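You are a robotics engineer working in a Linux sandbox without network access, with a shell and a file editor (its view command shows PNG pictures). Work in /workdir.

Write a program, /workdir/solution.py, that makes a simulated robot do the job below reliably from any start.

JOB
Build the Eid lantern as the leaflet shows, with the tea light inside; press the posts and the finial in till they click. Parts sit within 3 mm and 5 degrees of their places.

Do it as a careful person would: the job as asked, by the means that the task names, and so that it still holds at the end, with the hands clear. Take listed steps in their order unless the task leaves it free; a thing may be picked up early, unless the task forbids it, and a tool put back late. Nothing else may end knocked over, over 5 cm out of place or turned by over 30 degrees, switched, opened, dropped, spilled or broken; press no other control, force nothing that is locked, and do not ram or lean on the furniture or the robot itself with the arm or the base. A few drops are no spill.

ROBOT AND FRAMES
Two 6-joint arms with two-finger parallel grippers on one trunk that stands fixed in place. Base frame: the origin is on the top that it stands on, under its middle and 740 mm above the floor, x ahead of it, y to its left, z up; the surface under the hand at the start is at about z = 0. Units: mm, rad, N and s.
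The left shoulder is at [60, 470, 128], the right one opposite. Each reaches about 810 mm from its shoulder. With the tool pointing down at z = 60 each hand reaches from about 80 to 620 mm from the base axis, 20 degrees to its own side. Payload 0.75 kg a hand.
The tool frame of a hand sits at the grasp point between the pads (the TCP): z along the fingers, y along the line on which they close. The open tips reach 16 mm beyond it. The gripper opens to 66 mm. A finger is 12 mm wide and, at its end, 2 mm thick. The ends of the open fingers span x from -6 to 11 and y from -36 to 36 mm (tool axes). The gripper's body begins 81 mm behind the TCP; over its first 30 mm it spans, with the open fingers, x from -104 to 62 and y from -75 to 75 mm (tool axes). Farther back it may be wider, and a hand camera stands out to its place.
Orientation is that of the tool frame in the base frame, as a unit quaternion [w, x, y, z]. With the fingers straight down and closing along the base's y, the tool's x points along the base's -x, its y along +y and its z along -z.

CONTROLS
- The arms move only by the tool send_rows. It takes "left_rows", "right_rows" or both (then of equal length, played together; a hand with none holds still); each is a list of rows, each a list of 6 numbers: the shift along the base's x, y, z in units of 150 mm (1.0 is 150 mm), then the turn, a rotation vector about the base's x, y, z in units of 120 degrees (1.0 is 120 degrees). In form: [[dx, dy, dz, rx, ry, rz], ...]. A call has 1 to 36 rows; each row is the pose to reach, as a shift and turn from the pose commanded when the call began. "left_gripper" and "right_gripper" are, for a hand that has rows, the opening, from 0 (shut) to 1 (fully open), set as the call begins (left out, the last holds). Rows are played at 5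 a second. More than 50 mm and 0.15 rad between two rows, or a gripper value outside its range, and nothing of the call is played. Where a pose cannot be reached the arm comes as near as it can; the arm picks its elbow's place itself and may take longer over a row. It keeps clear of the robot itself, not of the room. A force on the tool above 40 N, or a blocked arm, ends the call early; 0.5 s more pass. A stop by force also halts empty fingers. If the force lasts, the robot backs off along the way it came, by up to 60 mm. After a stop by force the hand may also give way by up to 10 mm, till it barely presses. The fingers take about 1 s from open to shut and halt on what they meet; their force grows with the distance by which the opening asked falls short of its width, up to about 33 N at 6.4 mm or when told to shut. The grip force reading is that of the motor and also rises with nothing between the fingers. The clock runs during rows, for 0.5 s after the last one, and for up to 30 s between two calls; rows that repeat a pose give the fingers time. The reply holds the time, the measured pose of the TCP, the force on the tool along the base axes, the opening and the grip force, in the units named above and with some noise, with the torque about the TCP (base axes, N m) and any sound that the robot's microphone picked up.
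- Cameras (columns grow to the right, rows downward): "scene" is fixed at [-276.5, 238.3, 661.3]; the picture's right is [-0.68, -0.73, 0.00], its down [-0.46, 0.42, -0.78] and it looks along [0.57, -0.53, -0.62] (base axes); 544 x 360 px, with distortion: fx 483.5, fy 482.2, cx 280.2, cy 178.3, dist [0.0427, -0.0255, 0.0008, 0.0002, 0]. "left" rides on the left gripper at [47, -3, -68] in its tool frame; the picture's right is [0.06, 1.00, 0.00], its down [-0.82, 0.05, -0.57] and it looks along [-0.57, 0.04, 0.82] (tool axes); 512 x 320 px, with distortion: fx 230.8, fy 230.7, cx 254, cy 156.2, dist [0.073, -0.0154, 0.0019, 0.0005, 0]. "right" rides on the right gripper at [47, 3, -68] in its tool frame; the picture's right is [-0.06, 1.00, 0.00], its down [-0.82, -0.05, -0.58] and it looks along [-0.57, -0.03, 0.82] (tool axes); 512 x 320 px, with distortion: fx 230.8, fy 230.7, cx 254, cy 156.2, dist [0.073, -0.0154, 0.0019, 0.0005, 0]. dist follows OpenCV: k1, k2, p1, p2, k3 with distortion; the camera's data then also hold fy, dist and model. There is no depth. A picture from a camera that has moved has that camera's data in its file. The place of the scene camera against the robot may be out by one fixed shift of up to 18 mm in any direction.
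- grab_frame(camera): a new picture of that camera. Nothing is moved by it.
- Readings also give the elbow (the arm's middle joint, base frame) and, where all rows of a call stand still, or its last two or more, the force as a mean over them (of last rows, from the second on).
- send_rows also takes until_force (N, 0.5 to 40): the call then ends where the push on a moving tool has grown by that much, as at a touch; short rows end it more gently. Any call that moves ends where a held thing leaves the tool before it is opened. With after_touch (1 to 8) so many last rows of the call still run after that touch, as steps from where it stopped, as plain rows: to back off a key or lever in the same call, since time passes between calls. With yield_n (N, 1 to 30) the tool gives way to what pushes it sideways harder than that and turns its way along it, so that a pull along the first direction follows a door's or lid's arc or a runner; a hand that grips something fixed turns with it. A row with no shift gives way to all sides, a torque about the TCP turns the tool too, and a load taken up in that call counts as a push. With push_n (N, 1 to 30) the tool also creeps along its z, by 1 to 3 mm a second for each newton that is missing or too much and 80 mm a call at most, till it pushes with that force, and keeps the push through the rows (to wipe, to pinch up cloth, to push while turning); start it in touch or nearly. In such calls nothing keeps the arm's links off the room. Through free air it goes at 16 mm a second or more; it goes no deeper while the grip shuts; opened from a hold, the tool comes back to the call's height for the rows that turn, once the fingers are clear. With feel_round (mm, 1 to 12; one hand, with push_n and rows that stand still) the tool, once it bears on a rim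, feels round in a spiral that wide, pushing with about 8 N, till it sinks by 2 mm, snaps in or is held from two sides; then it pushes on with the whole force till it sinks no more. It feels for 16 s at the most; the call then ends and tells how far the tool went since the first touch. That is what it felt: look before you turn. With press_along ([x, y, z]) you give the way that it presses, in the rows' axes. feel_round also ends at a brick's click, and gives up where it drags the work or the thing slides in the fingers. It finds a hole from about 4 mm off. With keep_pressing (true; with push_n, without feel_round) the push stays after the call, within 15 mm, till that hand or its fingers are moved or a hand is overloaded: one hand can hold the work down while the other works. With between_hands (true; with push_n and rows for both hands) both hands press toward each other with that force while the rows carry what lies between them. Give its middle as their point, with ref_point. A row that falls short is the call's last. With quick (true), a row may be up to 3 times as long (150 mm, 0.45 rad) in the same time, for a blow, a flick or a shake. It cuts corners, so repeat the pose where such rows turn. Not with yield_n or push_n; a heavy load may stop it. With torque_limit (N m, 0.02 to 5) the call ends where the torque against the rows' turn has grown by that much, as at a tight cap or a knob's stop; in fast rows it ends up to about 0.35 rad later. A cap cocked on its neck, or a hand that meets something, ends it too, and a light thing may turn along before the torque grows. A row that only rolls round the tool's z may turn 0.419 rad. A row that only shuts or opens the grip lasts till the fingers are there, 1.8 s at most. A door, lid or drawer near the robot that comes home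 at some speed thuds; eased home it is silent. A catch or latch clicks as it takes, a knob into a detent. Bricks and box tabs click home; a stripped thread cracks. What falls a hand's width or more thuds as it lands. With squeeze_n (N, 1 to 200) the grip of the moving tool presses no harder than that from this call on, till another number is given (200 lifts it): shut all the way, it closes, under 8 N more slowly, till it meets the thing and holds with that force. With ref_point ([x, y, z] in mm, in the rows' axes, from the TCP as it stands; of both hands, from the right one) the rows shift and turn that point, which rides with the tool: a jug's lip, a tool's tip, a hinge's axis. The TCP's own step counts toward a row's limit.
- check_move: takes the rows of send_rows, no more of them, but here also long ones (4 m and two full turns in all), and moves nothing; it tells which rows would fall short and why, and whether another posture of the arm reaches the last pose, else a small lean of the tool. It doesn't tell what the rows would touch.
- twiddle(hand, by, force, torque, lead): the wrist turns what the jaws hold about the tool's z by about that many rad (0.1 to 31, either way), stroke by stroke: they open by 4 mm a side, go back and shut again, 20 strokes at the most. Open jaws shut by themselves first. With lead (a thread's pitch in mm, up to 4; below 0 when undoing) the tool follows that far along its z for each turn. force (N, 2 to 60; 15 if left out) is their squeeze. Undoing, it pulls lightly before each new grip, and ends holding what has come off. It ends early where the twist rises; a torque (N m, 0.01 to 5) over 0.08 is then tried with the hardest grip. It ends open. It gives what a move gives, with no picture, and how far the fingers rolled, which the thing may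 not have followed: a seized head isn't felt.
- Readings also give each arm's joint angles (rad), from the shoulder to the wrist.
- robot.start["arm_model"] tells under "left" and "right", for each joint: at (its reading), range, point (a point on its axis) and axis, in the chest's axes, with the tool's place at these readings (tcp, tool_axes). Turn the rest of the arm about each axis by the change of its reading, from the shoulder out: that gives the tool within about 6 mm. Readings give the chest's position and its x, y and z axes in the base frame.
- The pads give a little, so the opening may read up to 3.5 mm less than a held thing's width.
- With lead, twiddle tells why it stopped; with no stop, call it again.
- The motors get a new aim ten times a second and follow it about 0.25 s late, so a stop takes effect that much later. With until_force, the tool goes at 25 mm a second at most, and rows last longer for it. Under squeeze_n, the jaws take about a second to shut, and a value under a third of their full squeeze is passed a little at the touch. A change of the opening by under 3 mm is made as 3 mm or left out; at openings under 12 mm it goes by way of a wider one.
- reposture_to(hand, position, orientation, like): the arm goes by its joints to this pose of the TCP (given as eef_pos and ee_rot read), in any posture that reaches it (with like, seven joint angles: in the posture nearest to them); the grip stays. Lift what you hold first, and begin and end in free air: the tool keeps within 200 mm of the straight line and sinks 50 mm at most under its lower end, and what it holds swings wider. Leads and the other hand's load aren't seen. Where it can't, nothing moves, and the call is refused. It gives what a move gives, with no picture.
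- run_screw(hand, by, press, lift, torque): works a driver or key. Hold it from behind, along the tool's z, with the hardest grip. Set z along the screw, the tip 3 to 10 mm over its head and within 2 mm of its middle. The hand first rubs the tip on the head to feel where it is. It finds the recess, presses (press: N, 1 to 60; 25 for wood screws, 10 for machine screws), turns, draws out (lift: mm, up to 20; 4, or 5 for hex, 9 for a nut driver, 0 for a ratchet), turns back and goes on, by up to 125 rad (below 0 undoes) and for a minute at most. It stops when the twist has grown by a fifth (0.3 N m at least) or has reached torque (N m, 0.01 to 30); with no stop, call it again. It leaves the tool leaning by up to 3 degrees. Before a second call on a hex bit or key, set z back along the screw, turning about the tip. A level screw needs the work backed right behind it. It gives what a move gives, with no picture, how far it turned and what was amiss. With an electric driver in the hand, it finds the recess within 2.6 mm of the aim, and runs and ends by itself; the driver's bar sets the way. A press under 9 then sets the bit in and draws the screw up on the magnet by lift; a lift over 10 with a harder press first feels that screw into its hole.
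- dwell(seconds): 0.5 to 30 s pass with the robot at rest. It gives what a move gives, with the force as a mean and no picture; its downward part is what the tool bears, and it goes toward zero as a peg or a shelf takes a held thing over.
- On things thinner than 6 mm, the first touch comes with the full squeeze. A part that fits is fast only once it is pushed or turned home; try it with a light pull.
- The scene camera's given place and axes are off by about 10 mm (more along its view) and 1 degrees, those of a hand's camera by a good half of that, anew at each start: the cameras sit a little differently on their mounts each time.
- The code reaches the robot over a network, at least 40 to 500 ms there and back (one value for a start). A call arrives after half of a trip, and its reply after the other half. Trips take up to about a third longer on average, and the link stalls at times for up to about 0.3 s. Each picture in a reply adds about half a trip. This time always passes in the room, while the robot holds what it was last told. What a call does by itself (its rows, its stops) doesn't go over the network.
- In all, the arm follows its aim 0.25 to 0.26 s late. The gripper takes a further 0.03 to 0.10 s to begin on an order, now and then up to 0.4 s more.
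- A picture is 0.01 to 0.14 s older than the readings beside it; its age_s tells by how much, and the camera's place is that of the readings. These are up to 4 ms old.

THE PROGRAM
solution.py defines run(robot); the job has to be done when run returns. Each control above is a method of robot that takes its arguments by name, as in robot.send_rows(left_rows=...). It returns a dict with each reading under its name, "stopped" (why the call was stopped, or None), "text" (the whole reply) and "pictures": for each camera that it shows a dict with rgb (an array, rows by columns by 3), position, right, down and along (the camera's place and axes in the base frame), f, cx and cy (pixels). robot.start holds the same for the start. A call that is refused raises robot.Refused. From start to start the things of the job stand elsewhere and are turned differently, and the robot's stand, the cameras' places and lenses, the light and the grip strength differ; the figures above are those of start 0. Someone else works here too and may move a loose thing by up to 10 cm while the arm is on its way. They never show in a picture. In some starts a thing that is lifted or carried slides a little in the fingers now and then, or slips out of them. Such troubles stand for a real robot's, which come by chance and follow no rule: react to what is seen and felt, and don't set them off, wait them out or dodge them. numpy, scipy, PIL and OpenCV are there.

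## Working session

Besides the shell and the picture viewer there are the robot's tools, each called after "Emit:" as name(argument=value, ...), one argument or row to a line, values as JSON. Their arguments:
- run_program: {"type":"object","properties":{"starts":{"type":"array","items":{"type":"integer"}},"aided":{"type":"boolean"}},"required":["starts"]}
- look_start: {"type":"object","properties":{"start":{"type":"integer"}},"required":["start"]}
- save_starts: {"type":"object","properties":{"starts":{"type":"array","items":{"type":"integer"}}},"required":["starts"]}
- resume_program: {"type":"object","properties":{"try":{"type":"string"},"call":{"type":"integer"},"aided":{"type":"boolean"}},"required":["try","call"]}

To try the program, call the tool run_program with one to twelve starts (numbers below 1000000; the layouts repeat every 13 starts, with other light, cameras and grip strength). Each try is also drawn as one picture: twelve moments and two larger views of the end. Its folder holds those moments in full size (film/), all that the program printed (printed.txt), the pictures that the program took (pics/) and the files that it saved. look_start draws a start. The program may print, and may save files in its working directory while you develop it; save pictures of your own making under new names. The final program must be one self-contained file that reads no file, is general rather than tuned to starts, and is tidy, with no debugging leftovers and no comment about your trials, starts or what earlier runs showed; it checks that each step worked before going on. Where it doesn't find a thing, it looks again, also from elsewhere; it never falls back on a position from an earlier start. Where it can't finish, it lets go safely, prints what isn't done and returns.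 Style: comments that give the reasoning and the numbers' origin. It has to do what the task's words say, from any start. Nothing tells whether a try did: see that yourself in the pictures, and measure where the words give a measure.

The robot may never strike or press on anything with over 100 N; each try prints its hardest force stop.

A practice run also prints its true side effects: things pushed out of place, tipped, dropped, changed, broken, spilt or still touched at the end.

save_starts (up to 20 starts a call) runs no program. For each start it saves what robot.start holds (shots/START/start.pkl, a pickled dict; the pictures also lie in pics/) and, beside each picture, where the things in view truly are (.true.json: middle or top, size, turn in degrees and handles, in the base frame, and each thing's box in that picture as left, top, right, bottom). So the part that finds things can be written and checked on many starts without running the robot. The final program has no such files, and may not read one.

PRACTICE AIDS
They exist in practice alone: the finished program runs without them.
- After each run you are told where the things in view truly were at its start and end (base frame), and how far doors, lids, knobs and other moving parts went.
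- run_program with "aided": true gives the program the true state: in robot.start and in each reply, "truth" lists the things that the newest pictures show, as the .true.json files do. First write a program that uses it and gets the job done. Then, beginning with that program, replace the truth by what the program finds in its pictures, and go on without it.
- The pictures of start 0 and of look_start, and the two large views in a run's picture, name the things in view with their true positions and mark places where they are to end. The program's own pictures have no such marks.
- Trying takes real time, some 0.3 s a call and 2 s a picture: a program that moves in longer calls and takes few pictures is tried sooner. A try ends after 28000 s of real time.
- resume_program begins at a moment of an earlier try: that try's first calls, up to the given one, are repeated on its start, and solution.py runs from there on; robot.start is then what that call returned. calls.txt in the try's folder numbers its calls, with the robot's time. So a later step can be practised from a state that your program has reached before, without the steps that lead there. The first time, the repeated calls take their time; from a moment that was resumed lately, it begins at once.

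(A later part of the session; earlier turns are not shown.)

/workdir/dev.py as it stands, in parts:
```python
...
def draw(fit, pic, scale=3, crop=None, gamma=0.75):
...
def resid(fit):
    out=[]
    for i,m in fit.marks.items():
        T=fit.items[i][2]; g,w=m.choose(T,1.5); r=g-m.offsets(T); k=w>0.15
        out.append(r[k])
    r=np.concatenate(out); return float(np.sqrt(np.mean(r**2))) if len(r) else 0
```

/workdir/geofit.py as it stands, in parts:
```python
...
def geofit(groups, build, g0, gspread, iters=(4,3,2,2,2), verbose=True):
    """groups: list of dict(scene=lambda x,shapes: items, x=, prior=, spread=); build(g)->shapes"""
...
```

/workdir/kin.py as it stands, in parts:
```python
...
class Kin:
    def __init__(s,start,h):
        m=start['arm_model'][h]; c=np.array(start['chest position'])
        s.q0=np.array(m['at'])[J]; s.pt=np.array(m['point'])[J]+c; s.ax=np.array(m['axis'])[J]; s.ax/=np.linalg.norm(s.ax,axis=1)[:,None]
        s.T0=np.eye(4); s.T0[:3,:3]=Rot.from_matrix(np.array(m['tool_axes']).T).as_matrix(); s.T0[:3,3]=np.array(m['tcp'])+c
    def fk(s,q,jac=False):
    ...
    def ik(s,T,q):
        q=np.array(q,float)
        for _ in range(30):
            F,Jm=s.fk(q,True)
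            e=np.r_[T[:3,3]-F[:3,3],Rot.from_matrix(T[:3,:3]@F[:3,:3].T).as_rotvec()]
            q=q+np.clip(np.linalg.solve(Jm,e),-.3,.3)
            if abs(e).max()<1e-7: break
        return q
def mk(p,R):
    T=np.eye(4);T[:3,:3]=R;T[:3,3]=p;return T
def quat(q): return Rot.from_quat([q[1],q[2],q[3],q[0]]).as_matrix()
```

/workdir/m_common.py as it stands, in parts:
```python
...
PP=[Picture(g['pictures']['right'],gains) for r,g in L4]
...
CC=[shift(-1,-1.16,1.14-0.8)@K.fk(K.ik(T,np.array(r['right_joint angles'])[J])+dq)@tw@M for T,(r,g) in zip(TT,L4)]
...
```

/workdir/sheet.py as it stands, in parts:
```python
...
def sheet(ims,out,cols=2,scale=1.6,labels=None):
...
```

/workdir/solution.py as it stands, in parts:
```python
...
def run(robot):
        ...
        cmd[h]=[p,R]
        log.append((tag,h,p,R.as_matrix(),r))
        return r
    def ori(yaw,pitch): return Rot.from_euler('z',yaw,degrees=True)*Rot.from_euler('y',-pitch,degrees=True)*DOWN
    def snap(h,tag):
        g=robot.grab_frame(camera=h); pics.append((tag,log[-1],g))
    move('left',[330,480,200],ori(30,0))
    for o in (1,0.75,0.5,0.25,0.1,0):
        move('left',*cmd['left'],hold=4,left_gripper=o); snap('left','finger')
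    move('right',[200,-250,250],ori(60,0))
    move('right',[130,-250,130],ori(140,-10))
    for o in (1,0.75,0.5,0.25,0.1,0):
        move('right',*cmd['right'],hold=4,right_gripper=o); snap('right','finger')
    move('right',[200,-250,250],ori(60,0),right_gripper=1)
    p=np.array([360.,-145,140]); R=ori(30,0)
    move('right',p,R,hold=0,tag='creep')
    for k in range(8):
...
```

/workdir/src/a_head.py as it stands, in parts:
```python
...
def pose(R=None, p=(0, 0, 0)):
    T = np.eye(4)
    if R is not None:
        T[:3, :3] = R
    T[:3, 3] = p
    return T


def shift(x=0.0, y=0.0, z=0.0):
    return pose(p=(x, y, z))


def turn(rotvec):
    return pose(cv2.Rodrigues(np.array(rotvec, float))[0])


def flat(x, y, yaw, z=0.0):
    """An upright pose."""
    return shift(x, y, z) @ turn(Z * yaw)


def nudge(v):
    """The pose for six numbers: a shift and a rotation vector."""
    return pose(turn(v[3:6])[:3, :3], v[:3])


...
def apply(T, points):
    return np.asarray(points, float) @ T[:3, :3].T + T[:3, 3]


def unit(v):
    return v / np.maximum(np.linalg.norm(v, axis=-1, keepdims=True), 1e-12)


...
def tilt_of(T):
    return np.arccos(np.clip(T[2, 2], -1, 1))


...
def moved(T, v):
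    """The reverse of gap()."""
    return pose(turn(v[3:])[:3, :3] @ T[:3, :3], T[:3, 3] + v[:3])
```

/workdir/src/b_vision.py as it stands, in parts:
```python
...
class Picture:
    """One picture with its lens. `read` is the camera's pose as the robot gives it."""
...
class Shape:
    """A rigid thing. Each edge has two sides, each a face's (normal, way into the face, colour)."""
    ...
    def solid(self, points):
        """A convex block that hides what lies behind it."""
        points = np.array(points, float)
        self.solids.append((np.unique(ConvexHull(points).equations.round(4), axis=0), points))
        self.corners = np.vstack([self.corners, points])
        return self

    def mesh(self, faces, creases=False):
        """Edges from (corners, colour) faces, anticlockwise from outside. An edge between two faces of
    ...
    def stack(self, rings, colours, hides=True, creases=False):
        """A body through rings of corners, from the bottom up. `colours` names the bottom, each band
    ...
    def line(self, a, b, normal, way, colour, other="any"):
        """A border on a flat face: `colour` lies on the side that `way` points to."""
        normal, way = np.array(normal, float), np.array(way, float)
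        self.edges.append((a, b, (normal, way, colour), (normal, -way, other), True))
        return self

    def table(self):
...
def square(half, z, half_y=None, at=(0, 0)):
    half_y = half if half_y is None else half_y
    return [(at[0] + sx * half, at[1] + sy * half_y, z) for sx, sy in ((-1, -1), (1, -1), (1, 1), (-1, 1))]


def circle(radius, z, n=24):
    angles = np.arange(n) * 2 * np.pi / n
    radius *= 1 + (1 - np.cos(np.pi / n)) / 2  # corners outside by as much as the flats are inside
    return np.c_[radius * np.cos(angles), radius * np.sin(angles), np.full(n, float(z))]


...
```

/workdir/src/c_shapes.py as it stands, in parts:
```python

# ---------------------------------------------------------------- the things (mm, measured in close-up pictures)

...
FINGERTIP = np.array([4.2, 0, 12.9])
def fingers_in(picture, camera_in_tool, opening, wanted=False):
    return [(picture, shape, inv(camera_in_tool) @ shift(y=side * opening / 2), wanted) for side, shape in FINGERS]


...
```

View /workdir/tmp/a.png

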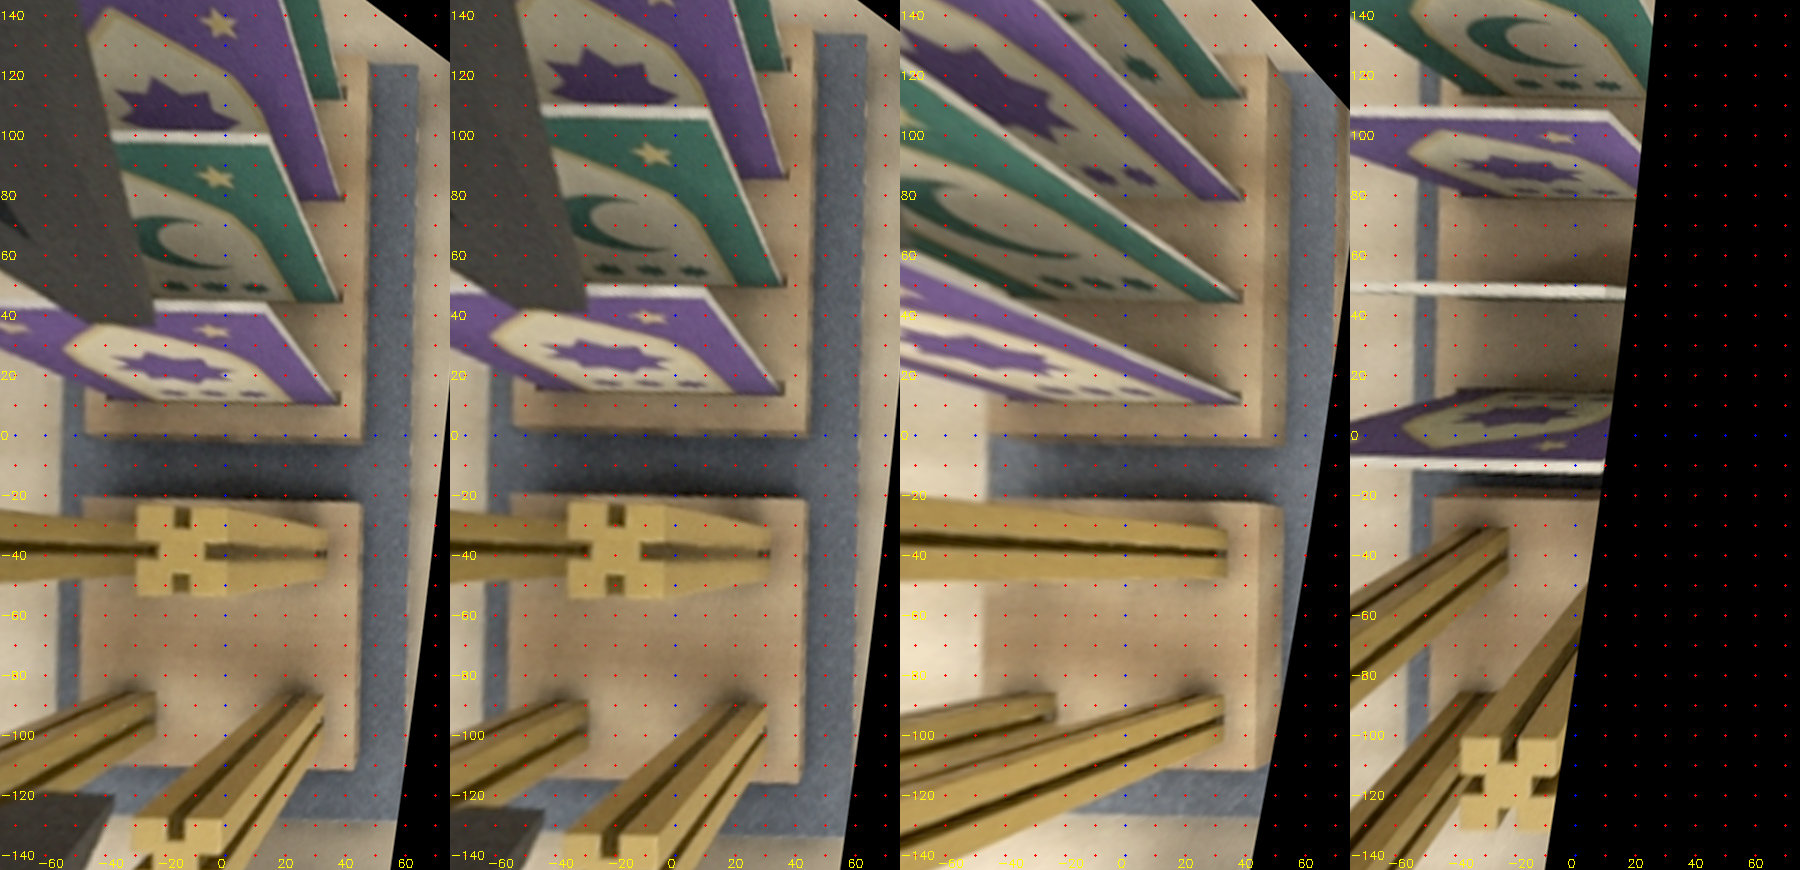

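View /workdir/tmp/b.png

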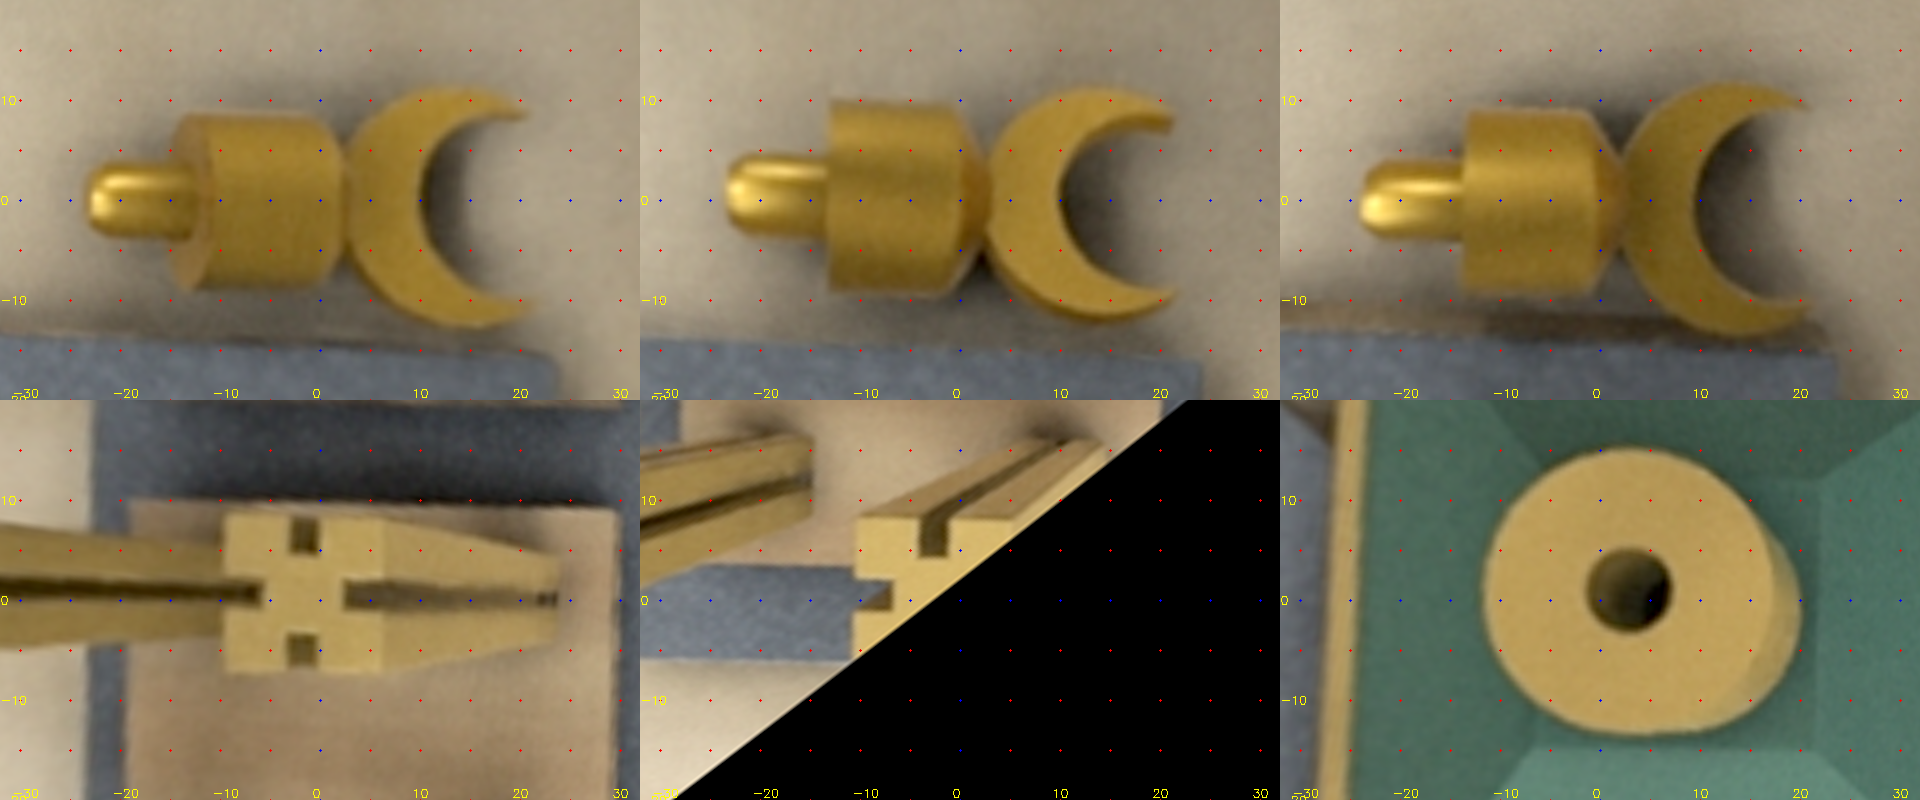

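```bash
cd /workdir; python3 - <<'EOF'
import pickle,numpy as np
from kin import *
np.set_printoptions(precision=3,suppress=True,linewidth=200)
s,log,pics=pickle.load(open('runs/005_start0/log.pkl','rb'))
K=Kin(s,'right')
E=[];TA=[]
for tag,h,p,R,r in log:
    if not tag.startswith('ax'): continue
    q=np.array(r['right_joint angles'])[J]
    qc=K.ik(mk(p,R),q); qm=K.ik(mk(r['right_eef_pos'],quat(r['right_ee_rot'])),q)
    T,Jm=K.fk(qm,True); Jm[:3]/=1000
    TA.append(Jm.T@np.r_[r['right_ft_force'],r['right_wrist_torque']]); E.append(qm-qc)
E=np.array(E);TA=np.array(TA)
for j in range(6):
    c=np.polyfit(E[:,j],TA[:,j],1); print(j,c,np.corrcoef(E[:,j],TA[:,j])[0,1],TA[:,j].std())
print(K.pt,K.ax,K.q0)
print(K.fk(np.zeros(6)), K.fk(np.array([0,0,np.pi/2,0,0,0])))
EOF
cat > m_rack.py <<'EOF'
from m_common import *
def post_shape(h=8,w=1.5,d=4,L=100):
    q=[(h,-h),(h,-w),(h-d,-w),(h-d,w),(h,w)]
    pts=[]
    for k in range(4):
        c,s=[(1,0),(0,1),(-1,0),(0,-1)][k]; pts+=[(c*x-s*y,s*x+c*y) for x,y in q]
    S=Shape().stack([[(x,y,z) for x,y in pts] for z in (0,L)],['gold']*3,hides=False)
    for sx in (1,-1):
        for sy in (1,-1): S.solid(square((h-w)/2,0,at=(sx*(h+w)/2,sy*(h+w)/2))+square((h-w)/2,L,at=(sx*(h+w)/2,sy*(h+w)/2)))
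    return S.solid(square(h-d,0)+square(h-d,L))
def build(g):
    bz,px,py0,py1,qx,qy0,qy1,pz,qz,h,w,d,L=g
    S=Shape().stack([square(62.5,0,135),square(62.5,bz,135)],[None,'wood','felt'])
    S.stack([square(px,z,(py1-py0)/2,(0,(py0+py1)/2)) for z in (bz,pz)],['wood']*3)
    S.stack([square(qx,z,(qy1-qy0)/2,(0,(qy0+qy1)/2)) for z in (bz,qz)],['wood']*3)
    return [S,post_shape(h,w,d,L)]
pan=Shape().stack([square(37.5,0,1),square(37.5,97,1)],['white']*3)
R=flat(218,17,-94*DEG)@shift(-1,0.5); groups=[]
for i in (14,15,16,17,18,19,20,21):
    p=PP[i]
    def scene(x,S,p=p,W=CC[i]):
        C=inv(W@nudge(x))@R
        return [(p,S[0],C,True)]+[(p,S[1],C@shift(a,b,21),True) for a in (-28,28) for b in (-95,-40)]+[(p,pan,C@shift(0,y,8)@turn(X*2*DEG),False) for y in (12,46,80,114)]+fingers_in(p,M,66)
    groups.append(dict(scene=scene,x=np.zeros(6),prior=np.zeros(6),spread=[2]*3+[.01]*3,first=(8,4),p=p))
g=geofit(groups,build,[8,46,-112,-22,47,0,124,21,21,8,1.5,4,100],[2]*13,iters=(4,3,2,2,2))
for G in groups: print(G['x'][:3],G['x'][3:]/DEG,np.round(list(G['fit'].found.values()),2),list(G['fit'].count.values()),round(resid(G['fit']),2))
sheet([draw(groups[k]['fit'],groups[k]['p'],3,(0,0,512,200)) for k in (2,3,4)],'tmp/a.png',1,1)
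EOF
python3 m_rack.py
```

```text
0 [7.991 0.003] 0.15696790045098002 0.2552921679933607
1 [-7.996  0.059] -0.23029928039781156 0.31864634779304307
2 [99.604 -2.044] 0.9285551967897087 0.8519112213737184
3 [ 4.581 -0.008] 0.032978511578472265 0.1168724910977378
4 [-78.501  -0.845] -0.36800140729576336 0.5202493159247346
5 [5.257 0.001] 0.7192639293406493 0.03217617195017083
[[  60.  -469.9   80.1]
 [  60.  -469.9  128.1]
 [  71.  -461.8  433.7]
 [ 223.2 -349.8  499.2]
 [ 299.3 -293.8  531.9]
 [ 297.8 -295.1  427.2]] [[ 0.     0.     1.   ]
 [-0.593  0.805  0.   ]
 [-0.593  0.805  0.   ]
 [ 0.761  0.56   0.328]
 [-0.592  0.806 -0.001]
 [-0.014 -0.012 -1.   ]] [ 0.634 -0.151  1.389 -0.001  1.923  0.631]
[[   1.      -0.001   -0.001  119.557]
 [   0.001    1.       0.    -469.937]
 [   0.001   -0.       1.     927.863]
 [   0.       0.       0.       1.   ]] [[   0.001    0.       1.     619.286]
 [   0.001    1.      -0.    -469.971]
 [  -1.       0.001    0.001  428.164]
 [   0.       0.       0.       1.   ]]
[   7.54   45.93 -112.08  -22.69   46.1    -0.59  123.2    21.1    21.01    7.9     1.49    3.9    99.92] rms 0.45
[   7.4    45.89 -112.15  -22.81   45.93   -0.76  122.88   21.12   21.1     7.86    1.48    3.87   99.95] rms 0.34
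[   7.35   45.88 -112.2   -22.84   45.87   -0.82  122.88   21.1    21.15    7.85    1.48    3.87   99.97] rms 0.33
[   7.33   45.87 -112.21  -22.85   45.85   -0.84  122.92   21.1    21.17    7.85    1.48    3.87   99.97] rms 0.33
[   7.33   45.87 -112.21  -22.86   45.85   -0.85  123.04   21.1    21.19    7.85    1.48    3.87   99.97] rms 0.33
sd [0.2  0.06 0.09 0.07 0.07 0.08 0.49 0.23 0.27 0.01 0.02 0.07 0.21]
[-4.24 -1.18  0.3 ] [-0.19  0.79 -0.88] [0.99 0.   0.97 0.8  0.86] [194, 0, 30, 173, 107] 0.38
[-2.54  0.02 -0.7 ] [ 0.04  0.59 -0.28] [0.93 0.   0.94 0.97 0.79] [137, 0, 51, 162, 121] 0.37
[-0.88 -0.3  -1.28] [ 0.07  0.68 -0.92] [0.84 0.99 1.   0.96 0.98] [286, 100, 64, 134, 83] 0.32
[-1.83  0.46 -0.82] [ 0.2   0.7  -0.91] [1.   0.96 0.91 1.   0.9 ] [179, 155, 116, 58, 103] 0.35
[-1.94  0.22 -1.18] [ 0.11  0.82 -0.4 ] [0.9  0.98 0.9  0.86 0.78] [230, 110, 42, 154, 179] 0.31
[-2.46  0.3  -1.35] [0.09 0.93 0.11] [0.91 0.97 0.   0.93 0.98] [170, 102, 0, 135, 108] 0.34
[-0.96  1.05 -0.17] [ 0.14  0.85 -0.72] [1.   0.99 0.99 1.   0.98] [90, 145, 141, 8, 65] 0.23
[-1.68  1.16 -0.  ] [ 0.25  0.91 -0.51] [0.93 1.   0.92 0.   0.91] [96, 5, 103, 0, 74] 0.33
```

View /workdir/tmp/a.png

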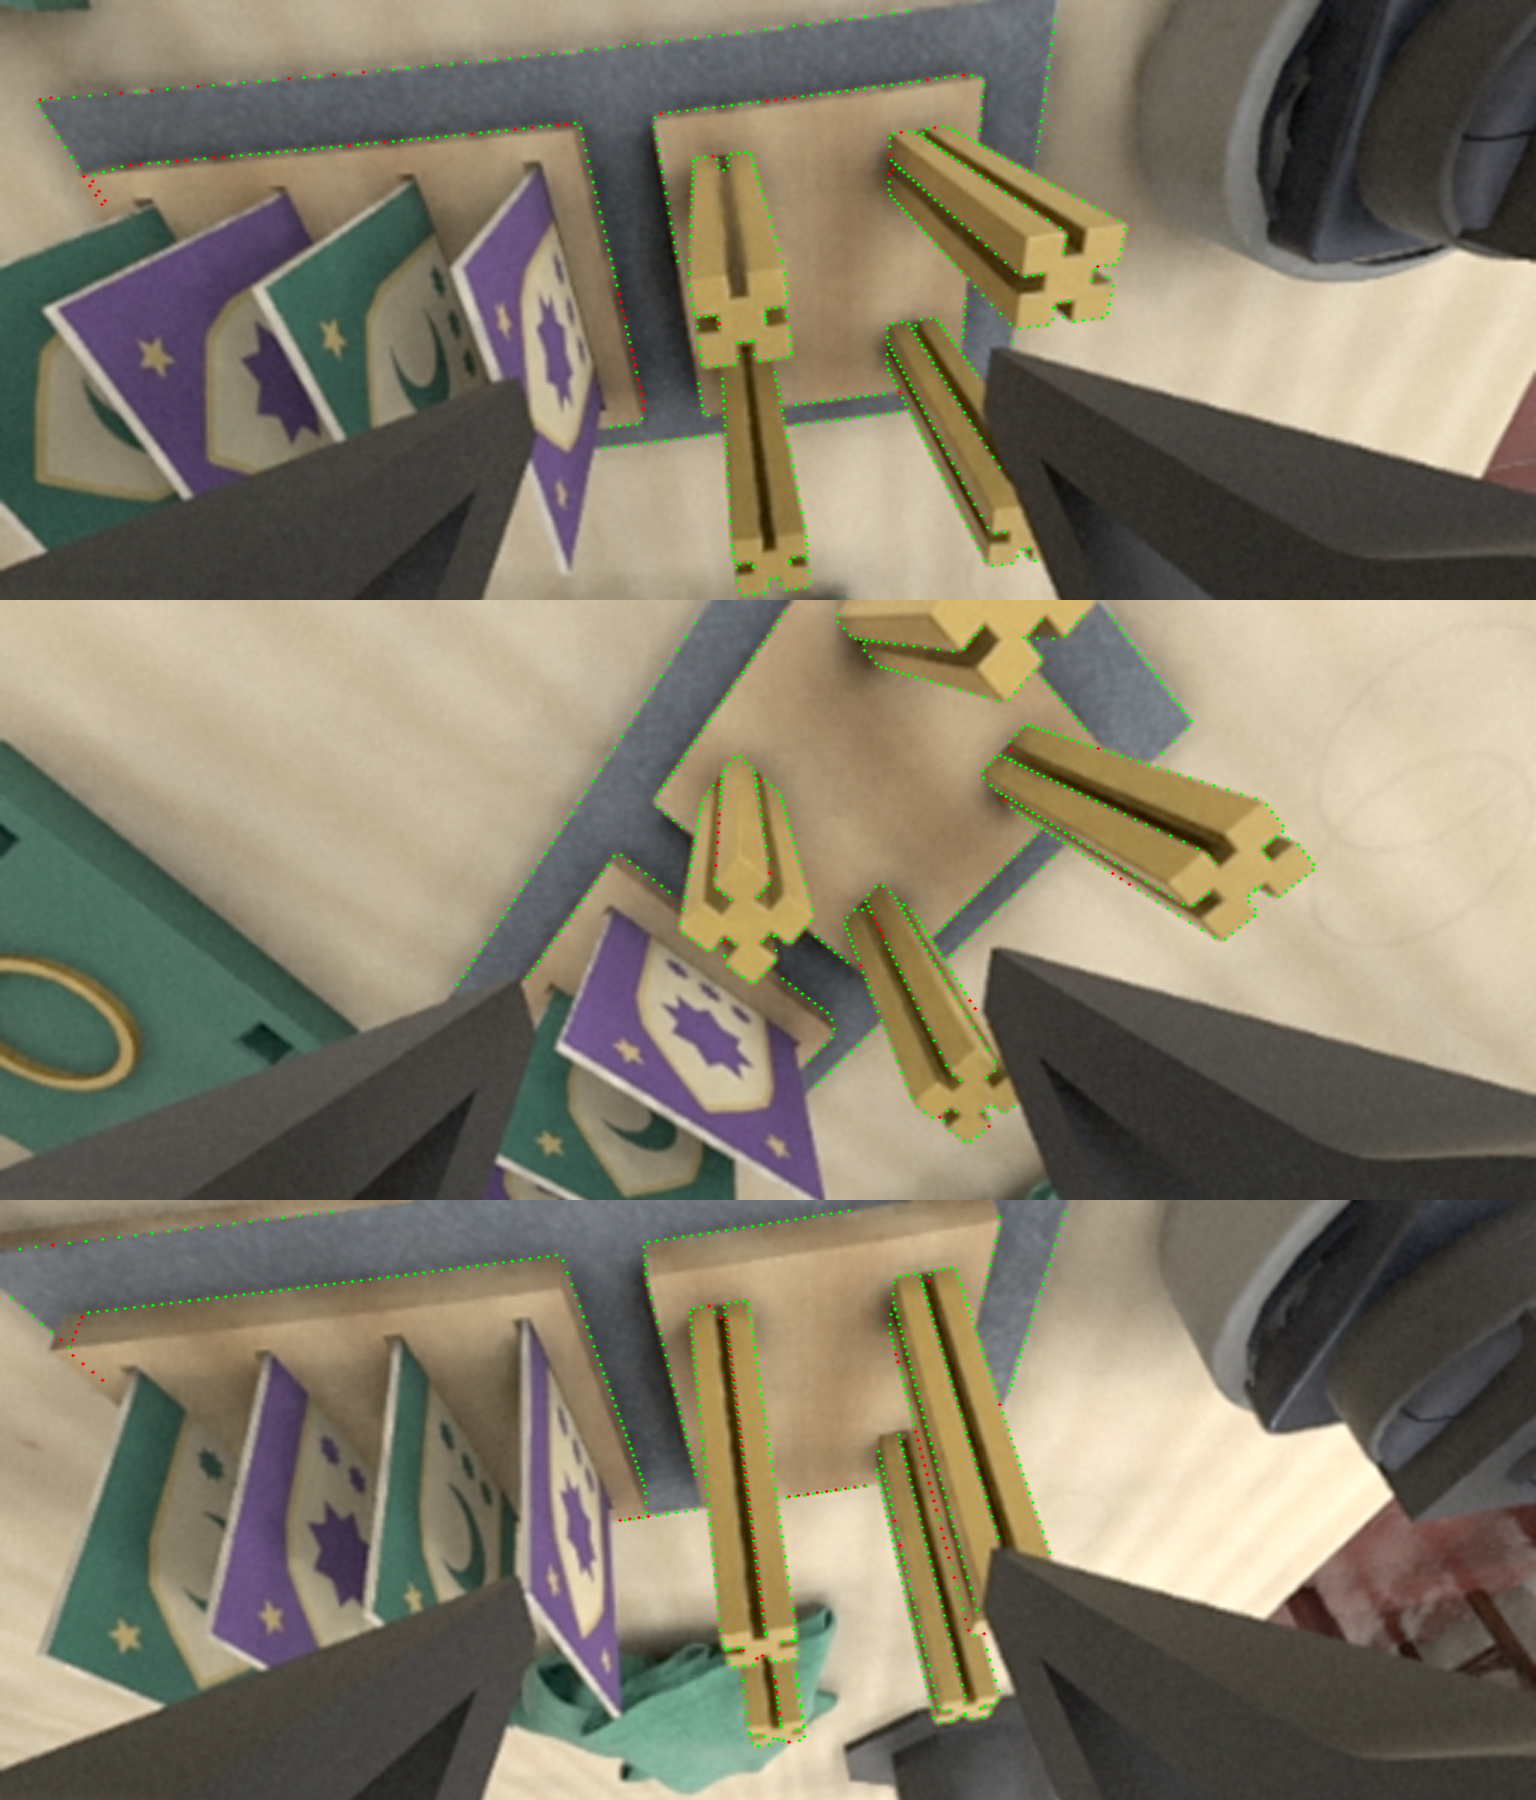

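```bash
cd /workdir; cat >> src/c_shapes.py <<'EOF'


BASE_TOP = 18.0
SOCKETS = [(42.0 * sx, 42.0 * sy) for sx, sy in ((1, 1), (1, -1), (-1, 1), (-1, -1))]
POST_LENGTH, PEG_LENGTH = 100.0, 12.0
POST_TOP = BASE_TOP + POST_LENGTH
PANEL_WIDTH, PANEL_HEIGHT, PANEL_THICKNESS = 75.0, 97.0, 2.0
RACK_POSTS = [shift(x, y, 21) for y in (-40, -95) for x in (28, -28)]
RACK_PANELS = [shift(0, y, 8) for y in (12, 46, 80, 114)]


def base_shape():
    shape = Shape().stack([square(57, 0), square(57, BASE_TOP)], [None, "green", "green"])
    for socket in SOCKETS:
        mouth = np.array(square(7.1, BASE_TOP, at=socket))
        for a, b in zip(mouth, np.roll(mouth, -1, 0)):
            shape.line(a, b, Z, np.cross(unit(b - a), Z), "green")
    ring = [circle(23.1, BASE_TOP), circle(23.1, 22), circle(19.8, 22), circle(19.8, BASE_TOP)]
    return shape.stack(ring, [None, "gold", "gold", "gold", None], hides=False)


def post_shape():
    """16 mm square with a groove 3 wide and 4 deep in each face; the origin is at its shoulder."""
    face = np.array([(7.9, -7.9, 0), (7.9, -1.5, 0), (4, -1.5, 0), (4, 1.5, 0), (7.9, 1.5, 0)])
    outline = np.vstack([apply(turn(Z * k * np.pi / 2), face) for k in range(4)])
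    shape = Shape().stack([outline, outline + POST_LENGTH * Z], ["gold"] * 3, hides=False)
    for half, at in [(4, (0, 0))] + [(3.2, (4.7 * sx, 4.7 * sy)) for sx in (1, -1) for sy in (1, -1)]:
        shape.solid(square(half, 0, at=at) + square(half, POST_LENGTH, at=at))
    return shape


def rack_shape():
    shape = Shape().stack([square(62.5, z, 135) for z in (0, 7.7)], [None, "wood", "felt"])
    shape.stack([square(45.9, z, 44.8, (0, -67.5)) for z in (7.7, 21)], ["wood"] * 3)
    return shape.stack([square(45.9, z, 63.9, (0, 63)) for z in (7.7, 21)], ["wood"] * 3)


def panel_shape(colour):
    """Printed on both faces (x across, z up from its foot), with white cut edges."""
    low, high = (square(PANEL_WIDTH / 2, z, PANEL_THICKNESS / 2) for z in (0, PANEL_HEIGHT))
    walls = [([low[i], low[(i + 1) % 4], high[(i + 1) % 4], high[i]], ("white" if i % 2 else colour))
             for i in range(4)]
    return Shape().mesh(walls + [(low[::-1], "white"), (high, "white")]).solid(low + high)


BASE, POST, RACK = base_shape(), post_shape(), rack_shape()
PANELS = {colour: panel_shape(colour) for colour in ("purple", "green")}
EOF
cat > src/d_arm.py <<'EOF'


# ---------------------------------------------------------------- the arm

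class Trouble(Exception):
    """A step did not work; the text says what was seen or felt."""


def about_z(angle):
    c, s = np.cos(angle), np.sin(angle)
    return np.array([[c, -s, 0], [s, c, 0], [0, 0, 1]])


def about_y(angle):
    c, s = np.cos(angle), np.sin(angle)
    return np.array([[c, 0, s], [0, 1, 0], [-s, 0, c]])


def aimed(heading, lean=0.0):
    """Fingers down with the camera looking toward `heading`; `lean` swings the tips that way."""
    return pose(about_z(heading) @ about_y(np.pi - lean))


class Arm:
    """One arm: waist, shoulder, elbow, forearm roll, wrist pitch and wrist roll, all 0 when it points up.

    Poses handed in and out are true ones: the readings corrected by `errors`, which the pictures teach.
    """

    # Each motor sticks till its aim is this far ahead (rad; half the width of its loop when moved to
    # and fro), and gravity holds it this far beyond the aim. Both are only first guesses.
    STICK = np.array([7, 13, 9, 12, 3.5, 6]) * 1e-3
    DROOP = np.array([0, 0, 20, 0, -8, 0]) * 1e-3
    # N m per rad, from pressing on the table.
    STIFFNESS = np.array([100, 100, 100, 50, 50, 10.0])
    # Joint zero errors (6), sag of joints 2 to 5 under the hand's weight (4), the hand's seat (6).
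    ERROR_SPREAD = np.r_[0.2 * DEG, [1.5 * DEG] * 2, [3 * DEG] * 3, [0.6 * DEG] * 4, [1.5] * 3, [0.3 * DEG] * 3]

    def __init__(self, robot, side):
        self.robot, self.side = robot, side
        model = robot.start["arm_model"][side]
        _, shoulder, _, elbow, _, wrist, _ = np.array(model["point"])
        self.shoulder = shoulder + robot.start["chest position"]
        self.upper, self.fore = np.linalg.norm(elbow - shoulder), np.linalg.norm(wrist - elbow)
        self.hand = np.linalg.norm(model["tcp"] - wrist)
        outward = unit((wrist - shoulder) * (1, 1, 0))
        self.crook = np.arctan2((elbow - shoulder) @ outward, (elbow - shoulder)[2]) - model["at"][1]
        # Kept 0.08 rad off the stops, and off the straight elbow, where the arm loses its way out.
        self.limits = np.delete(model["range"], 2, 0) + (0.08, -0.08)
        self.limits[2, 0] = 0.55
        self.errors = np.zeros(len(self.ERROR_SPREAD))
        self.q = np.zeros(6)
        self.q[4] = 1.0
        self._take(robot.start)
        self.lag = {1: self.DROOP - self.STICK, -1: self.DROOP + self.STICK}
        self.aim = self.q - self.DROOP
        self.gains, self.mount, self._mounts = 1.0, None, []
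        self.sounds, self.stopped = "", None

    # ---- kinematics

    def frames(self, q):
        """The read pose of the tool, the joints' axes and a point on each."""
        waist = about_z(q[0])
        elbow = self.shoulder + waist @ about_y(q[1] + self.crook)[:, 2] * self.upper
        forearm = waist @ about_y(q[1] + q[2])
        wrist = elbow + forearm[:, 2] * self.fore
        rolled = forearm @ about_z(q[3])
        R = rolled @ about_y(q[4]) @ about_z(q[5])
        axes = np.array([Z, waist[:, 1], waist[:, 1], forearm[:, 2], rolled[:, 1], R[:, 2]])
        points = np.array([self.shoulder, self.shoulder, elbow, wrist, wrist, wrist])
        return pose(R, wrist + R[:, 2] * self.hand), axes, points

    def levers(self, q, point):
        """How far `point`, riding with the tool, moves per rad of each joint (6 x 3)."""
        _, axes, points = self.frames(q)
        return np.cross(axes, point - points)

    def inverse(self, T, near):
        """The joints for a read pose, in the wrist posture nearest to `near`; None if out of reach."""
        x, y, z = T[:3, 3] - T[:3, 2] * self.hand - self.shoulder
        span, a, b = np.linalg.norm((x, y, z)), self.upper, self.fore
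        if not abs(a - b) < span < a + b:
            return None
        waist, slant = np.arctan2(y, x), np.arctan2(np.hypot(x, y), z)
        shoulder = slant - np.arccos((a * a + span * span - b * b) / (2 * a * span)) - self.crook
        forearm = slant + np.arccos((b * b + span * span - a * a) / (2 * b * span))
        W = (about_z(waist) @ about_y(forearm)).T @ T[:3, :3]
        options = [np.array([waist, shoulder, forearm - shoulder, np.arctan2(s * W[1, 2], s * W[0, 2]),
                             s * tilt_of(W), np.arctan2(s * W[2, 1], -s * W[2, 0])]) for s in (1, -1)]
        return min(options, key=lambda q: abs(q[3] - near[3]) + abs(q[4] - near[4]))

    def tool(self, q=None, errors=None):
        """The true pose of the tool."""
        q, errors = self.q if q is None else q, self.errors if errors is None else errors
        T, axes, points = self.frames(q)
        arms = T[:3, 3] - 100 * T[:3, 2] - points  # to the hand's centre of mass
        weight = (axes[:, 1] * arms[:, 0] - axes[:, 0] * arms[:, 1]) / 300
        true = q + errors[:6]
        true[1:5] += errors[6:10] * weight[1:5]
        return self.frames(true)[0] @ nudge(errors[10:])

    def joints_for(self, T, near=None):
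        """The readings at which the tool is truly at T; None if the arm can't get there."""
        q, goal = self.q if near is None else near, T
        for _ in range(4):
            goal = T @ inv(self.tool(q)) @ self.frames(q)[0]
            q = self.inverse(goal, q)
            if q is None:
                return None
        return q if ((q > self.limits[:, 0]) & (q < self.limits[:, 1])).all() else None

    # ---- moving

    def _take(self, reply):
        w, x, y, z = reply[self.side + "_ee_rot"]
        self.read = pose(Rotation.from_quat([x, y, z, w]).as_matrix(), reply[self.side + "_eef_pos"])
        self.q = self.inverse(self.read, self.q)
        self.opening = reply[self.side + "_opening"]
        self.force = np.array(reply.get(self.side + "_mean force", reply[self.side + "_ft_force"]))

    def send(self, aims, opening=None, **options):
        """Play joint aims as rows. Returns False if the robot ended the call early."""
        for first in range(0, len(aims), 36):
            begin = self.frames(self.aim)[0]
            chunk = aims[first:first + 36]
            rows = [(gap(begin, self.frames(aim)[0]) / np.repeat([150, 120 * DEG], 3)).tolist() for aim in chunk]
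            if opening is not None:
                options[self.side + "_gripper"] = float(np.clip(opening / 66, 0, 1))
            reply = self.robot.send_rows(**{self.side + "_rows": rows}, **options)
            self._take(reply)
            self.reply, self.stopped = reply, reply["stopped"]
            self.aim = np.array(chunk[-1])
            if self.stopped:
                self.aim = self.q.copy()
                return False
        return True

    def follow(self, path, rest=1, **options):
        """Lead the joints through `path`, each aim ahead by what that joint needs in its direction."""
        way, aims, last = np.zeros(6), [], self.q
        start, lag = self.q, self.q - self.aim
        for q in path:
            # Under 0.4 mrad a step is lost in the readings' noise, and the joint is left alone.
            going = np.abs(q - last) > 4e-4
            way = np.where(going, np.sign(q - last), way)
            last = np.where(going, q, last)
            aims.append(last - np.where(way > 0, self.lag[1], np.where(way < 0, self.lag[-1], lag)))
        if not self.send(self._filled(aims) + aims[-1:] * rest, **options):
            return False
        return self._learn(start, way) or True

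    def _learn(self, start, way):
        """A long move shows how the droop has changed, a short one how far the joint sticks."""
        change = self.q - self.aim - np.where(way > 0, self.lag[1], self.lag[-1])
        both = np.clip(np.abs(self.q - start) / 0.1, 0.3, 1)
        for sign in (1, -1):
            self.lag[sign] = self.lag[sign] + change * np.where(way == sign, 1, both) * (way != 0)
        middle, half = (self.lag[-1] + self.lag[1]) / 2, (self.lag[-1] - self.lag[1]) / 2
        excess = np.clip(half, 0.4 * self.STICK, 2 * self.STICK) - half
        self.lag = {1: middle - half - 2 * excess * (way < 0), -1: middle + half + 2 * excess * (way > 0)}

    def _filled(self, aims):
        """Put rows in between where two aims are farther apart than a row may be (50 mm, 0.15 rad)."""
        rows, last = [], self.aim
        for aim in aims:
            step = gap(self.frames(last)[0], self.frames(aim)[0])
            n = int(max(np.linalg.norm(step[:3]) / 46, np.linalg.norm(step[3:]) / 0.14)) + 1
            rows += [last + (aim - last) * k / n for k in range(1, n + 1)]
            last = aim
        return rows

    def swing(self, goal, speed=35.0, **options):
        """To the joints `goal`, all joints at once, at up to `speed` mm a row."""
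        probe = [self.frames(self.q + (goal - self.q) * s)[0] for s in np.linspace(0, 1, 9)]
        steps = np.array([gap(a, b) for a, b in zip(probe, probe[1:])])
        rows = max(np.linalg.norm(steps[:, :3], axis=1).max() / speed, np.linalg.norm(steps[:, 3:], axis=1).max() / 0.12)
        return self.follow([self.q + (goal - self.q) * s for s in eased(8 * rows)], **options)

    def line_to(self, T, speed=20.0):
        """The joints along a straight way to T."""
        here = self.tool()
        step = gap(here, T)
        path = [self.q]
        for s in eased(max(np.linalg.norm(step[:3]) / speed, np.linalg.norm(step[3:]) / 0.1)):
            path.append(self.joints_for(moved(here, step * s), path[-1]))
            if path[-1] is None:
                raise Trouble(f"the {self.side} hand cannot reach {T[:3, 3].round()}")
        return path[1:]

    def straight(self, T, speed=20.0, **options):
        return self.follow(self.line_to(T, speed), **options)

    def miss(self, T, points):
        """How far the worst of `points` (tool frame) is from where it would be with the tool at T."""
        return np.linalg.norm(apply(self.tool(), points) - apply(T, points), axis=1).max()

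    def settle(self, T, within=1.0, points=((0, 0, 10), (0, 0, 60)), tries=5):
        for _ in range(tries):
            if self.miss(T, points) < within or not self.straight(T):
                break
        return self.miss(T, points)

    def grip(self, opening, wait=4, **options):
        return self.send([self.aim] * wait, opening, **options)

    # ---- seeing

    def look(self):
        """A picture from this hand, with the joints at which it was taken."""
        picture = Picture(self.robot.grab_frame(camera=self.side)["pictures"][self.side], self.gains)
        # The camera's pose is given with more digits than the tool's, so it tells the joints better.
        self._mounts.append(six(inv(self.read) @ picture.read))
        self.nominal_mount = nudge(np.mean(self._mounts, 0))
        self.q = picture.q = self.inverse(picture.read @ inv(self.nominal_mount), self.q)
        picture.opening = self.opening
        return picture

    def camera(self, picture, errors=None):
        return self.tool(picture.q, errors) @ self.mount


def eased(rows):
    """Shares of a way for about that many full-speed rows, starting and ending gently."""
    n = int(np.ceil(rows))
    weights = np.ones(max(n, 1)) if n < 3 else np.r_[0.3, 0.7, np.ones(n - 2), 0.7, 0.3]
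    return np.cumsum(weights) / weights.sum()
EOF
cat > devhooks.py <<'EOF'


# ======== development only
import pickle, os, time, traceback
np.set_printoptions(precision=2, suppress=True, linewidth=200)
class Rec:
    def __init__(s, robot): s.r=robot; s.start=robot.start; s.Refused=robot.Refused; s.n=0; s.calls=[]; s.truth=robot.start.get('truth'); s.t=0
    def __getattr__(s,name):
        if name.startswith('__'): raise AttributeError(name)
        def call(**kw):
            s.n+=1; r=getattr(s.r,name)(**kw)
            if r.get('truth'): s.truth=r['truth']
            s.t=r.get('t',s.t)
            s.calls.append((name,kw,{k:v for k,v in r.items() if k!='pictures'}))
            return r
        return call
LOG=open('log.txt','w')
def log(*a): print(*a,file=LOG,flush=True)
def true_pose(robot,name,k=0):
    t=[t for t in robot.start['truth'] if t['name']==name][k]
    return flat(t['centre'][0],t['centre'][1],t['yaw']*DEG)
EOF
cat > build.sh <<'EOF'
#!/bin/bash
# build.sh [experiment file]: with a file, a development build; without, the final program
cd /workdir
if [ -n "$1" ]; then cat src/*.py devhooks.py "$@" > solution.py; else cat src/*.py > solution.py; fi
python3 -m py_compile solution.py && wc -l solution.py
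EOF
chmod +x build.sh
cat > x_press.py <<'EOF'
def run(robot):
    robot=Rec(robot)
    R=Arm(robot,'right'); L=Arm(robot,'left')
    R.errors[:6]=np.array([-1.39,-0.15,0.08,3.16,0.47,0.48])*DEG
    def rep(tag,A=R): log(tag,'t %.1f'%robot.t,'p',A.tool()[:3,3],'lag',(A.q-A.aim)*1e3,'F',A.force,'M',A.reply[A.side+'_wrist_torque'],A.stopped)
    L.swing(L.joints_for(shift(300,420,250)@aimed(0))); rep('left',L)
    T=shift(230,-200,120)@aimed(1.0); q=R.joints_for(T); P=R.frames(q)[0]
    x,y,z,w=Rotation.from_matrix(P[:3,:3]).as_quat()
    r=robot.reposture_to(hand='right',position=P[:3,3].tolist(),orientation=[w,x,y,z]); R._take(r); R.reply=r; R.aim=q; rep('repost'); log(r['text'])
    R.grip(0,6)
    rng=np.random.default_rng(1)
    for k in range(5):
        T=shift(*(np.array([300,-200,150])+rng.uniform(-60,60,3)*[1,1,.3]))@aimed(rng.uniform(0,1.5))
        pts=[(37,0,95),(-37,0,95)]
        R.swing(R.joints_for(T)); ms=[R.miss(T,pts)]
        for i in range(7): R.straight(T); ms.append(R.miss(T,pts))
        log('settle',np.array(ms),R.lag[1]*1e3,R.lag[-1]*1e3)
        ms=[]
        for i in range(4):
            T=shift(z=-2.5)@T; R.straight(T); ms.append((apply(R.tool(),pts)-apply(T,pts)).ravel())
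        log(np.array(ms))
    T=shift(240,-190,40)@aimed(1.0); R.swing(R.joints_for(shift(z=60)@T)); R.straight(T); R.settle(T)
    for z in (25,20,17,15,14,13,12,11,10):
        R.straight(shift(z=z-40)@T); rep('down %d'%z)
    a0=R.aim.copy(); lev=R.levers(R.q,apply(R.tool(),FINGERTIP)); log('levers',lev,'q',R.q)
    for d in ([0,.02,.02,0,0,0],[0,.04,.04,0,0,0],[0,.06,.04,0,0,0],[0,.06,.06,0,0,0],[0,.08,.06,0,0,0],[0,.08,.08,0,0,0],[.03,.08,.08,0,0,0],[0,.08,.08,0,0,0],[0,.08,.08,0,.03,0],[0,.08,.08,0,0,0],[0,.08,.08,.04,0,0],[0,.08,.08,0,0,0],[0,.04,.04,0,0,0],[0]*6):
        R.send(R._filled([a0+d])+[a0+d]*3); rep(str(d))
    R.straight(shift(z=60)@T); rep('up')
    pickle.dump(robot.calls,open('calls.pkl','wb'))
EOF
./build.sh x_press.py
```

```text
725 solution.py
```

Emit:
run_program(
  starts=[0],
  aided=true,
)

```text
start 0: the program ran to its end; ended at 127 s after 90 calls; force stops 11, the hardest at 60 N; side effects: none; picture: runs/006_start0/film.png
truly, at the start (base frame, mm): lantern base middle [360.0, -145.0, 11.0], turned -20.0 degrees; green lantern panel middle [330.0, 8.0, 57.0], turned -94.0 degrees; purple lantern panel middle [296.0, 11.0, 57.0], turned -94.0 degrees; purple lantern panel middle [228.0, 16.0, 57.0], turned -94.0 degrees; green lantern panel middle [262.0, 14.0, 57.0], turned -94.0 degrees; battery tea light middle [132.0, -168.0, 18.0], turned -154.0 degrees; lantern roof middle [304.0, -445.0, 37.0], turned -145.0 degrees; lantern post middle [125.0, 53.0, 65.0], turned -94.0 degrees; lantern post middle [121.0, -3.0, 65.0], turned -94.0 degrees; lantern post middle [180.0, 48.0, 65.0], turned -94.0 degrees; lantern post middle [176.0, -8.0, 65.0], turned -94.0 degrees; crescent finial middle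 [378.0, -266.0, 9.0], turned 87.0 degrees; lantern parts rack middle [218.0, 17.0, 11.0], turned -94.0 degrees; green t-shirt middle [254.0, 258.0, 23.0], its own corners (two of the hem, then the upper outer ends) [[165.0, 238.0, 2.0], [235.0, 179.0, 15.0], [309.0, 170.0, 11.0], [219.0, 359.0, 1.0]], the middle of its top edge [361.0, 225.0, 14.0], 24% lying open; lantern parts board middle [282.0, -347.0, 10.0], turned -95.0 degrees; lantern leaflet middle [569.0, -170.0, 133.0], turned -90.0 degrees
truly, at the end (base frame, mm): lantern base middle [360.0, -145.0, 11.0], turned -20.0 degrees; green lantern panel middle [330.0, 8.0, 57.0], turned -94.0 degrees; purple lantern panel middle [296.0, 11.0, 57.0], turned -94.0 degrees; purple lantern panel middle [228.0, 16.0, 57.0], turned -94.0 degrees; green lantern panel middle [262.0, 14.0, 57.0], turned -94.0 degrees; battery tea light middle [132.0, -168.0, 18.0], turned -154.0 degrees; lantern roof middle [304.0, -445.0, 37.0], turned -145.0 degrees; lantern post middle [125.0, 53.0, 65.0], turned -94.0 degrees; lantern post middle [121.0, -3.0, 65.0], turned -94.0 degrees; lantern post middle [180.0, 48.0, 65.0], turned -94.0 degrees; lantern post middle [176.0, -8.0, 65.0], turned -94.0 degrees; crescent finial middle [378.0, -266.0, 9.0], turned 87.0 degrees; lantern parts board middle [282.0, -347.0, 10.0], turned -95.0 degrees; lantern parts rack middle [218.0, 17.0, 11.0], turned -94.0 degrees; green t-shirt middle [254.0, 258.0, 23.0], its own corners (two of the hem, then the upper outer ends) [[165.0, 238.0, 2.0], [235.0, 179.0, 15.0], [309.0, 170.0, 11.0], [219.0, 359.0, 1.0]], the middle of its top edge [361.0, 225.0, 14.0], 24% lying open; lantern leaflet middle [569.0, -170.0, 133.0], turned -90.0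 degrees
```

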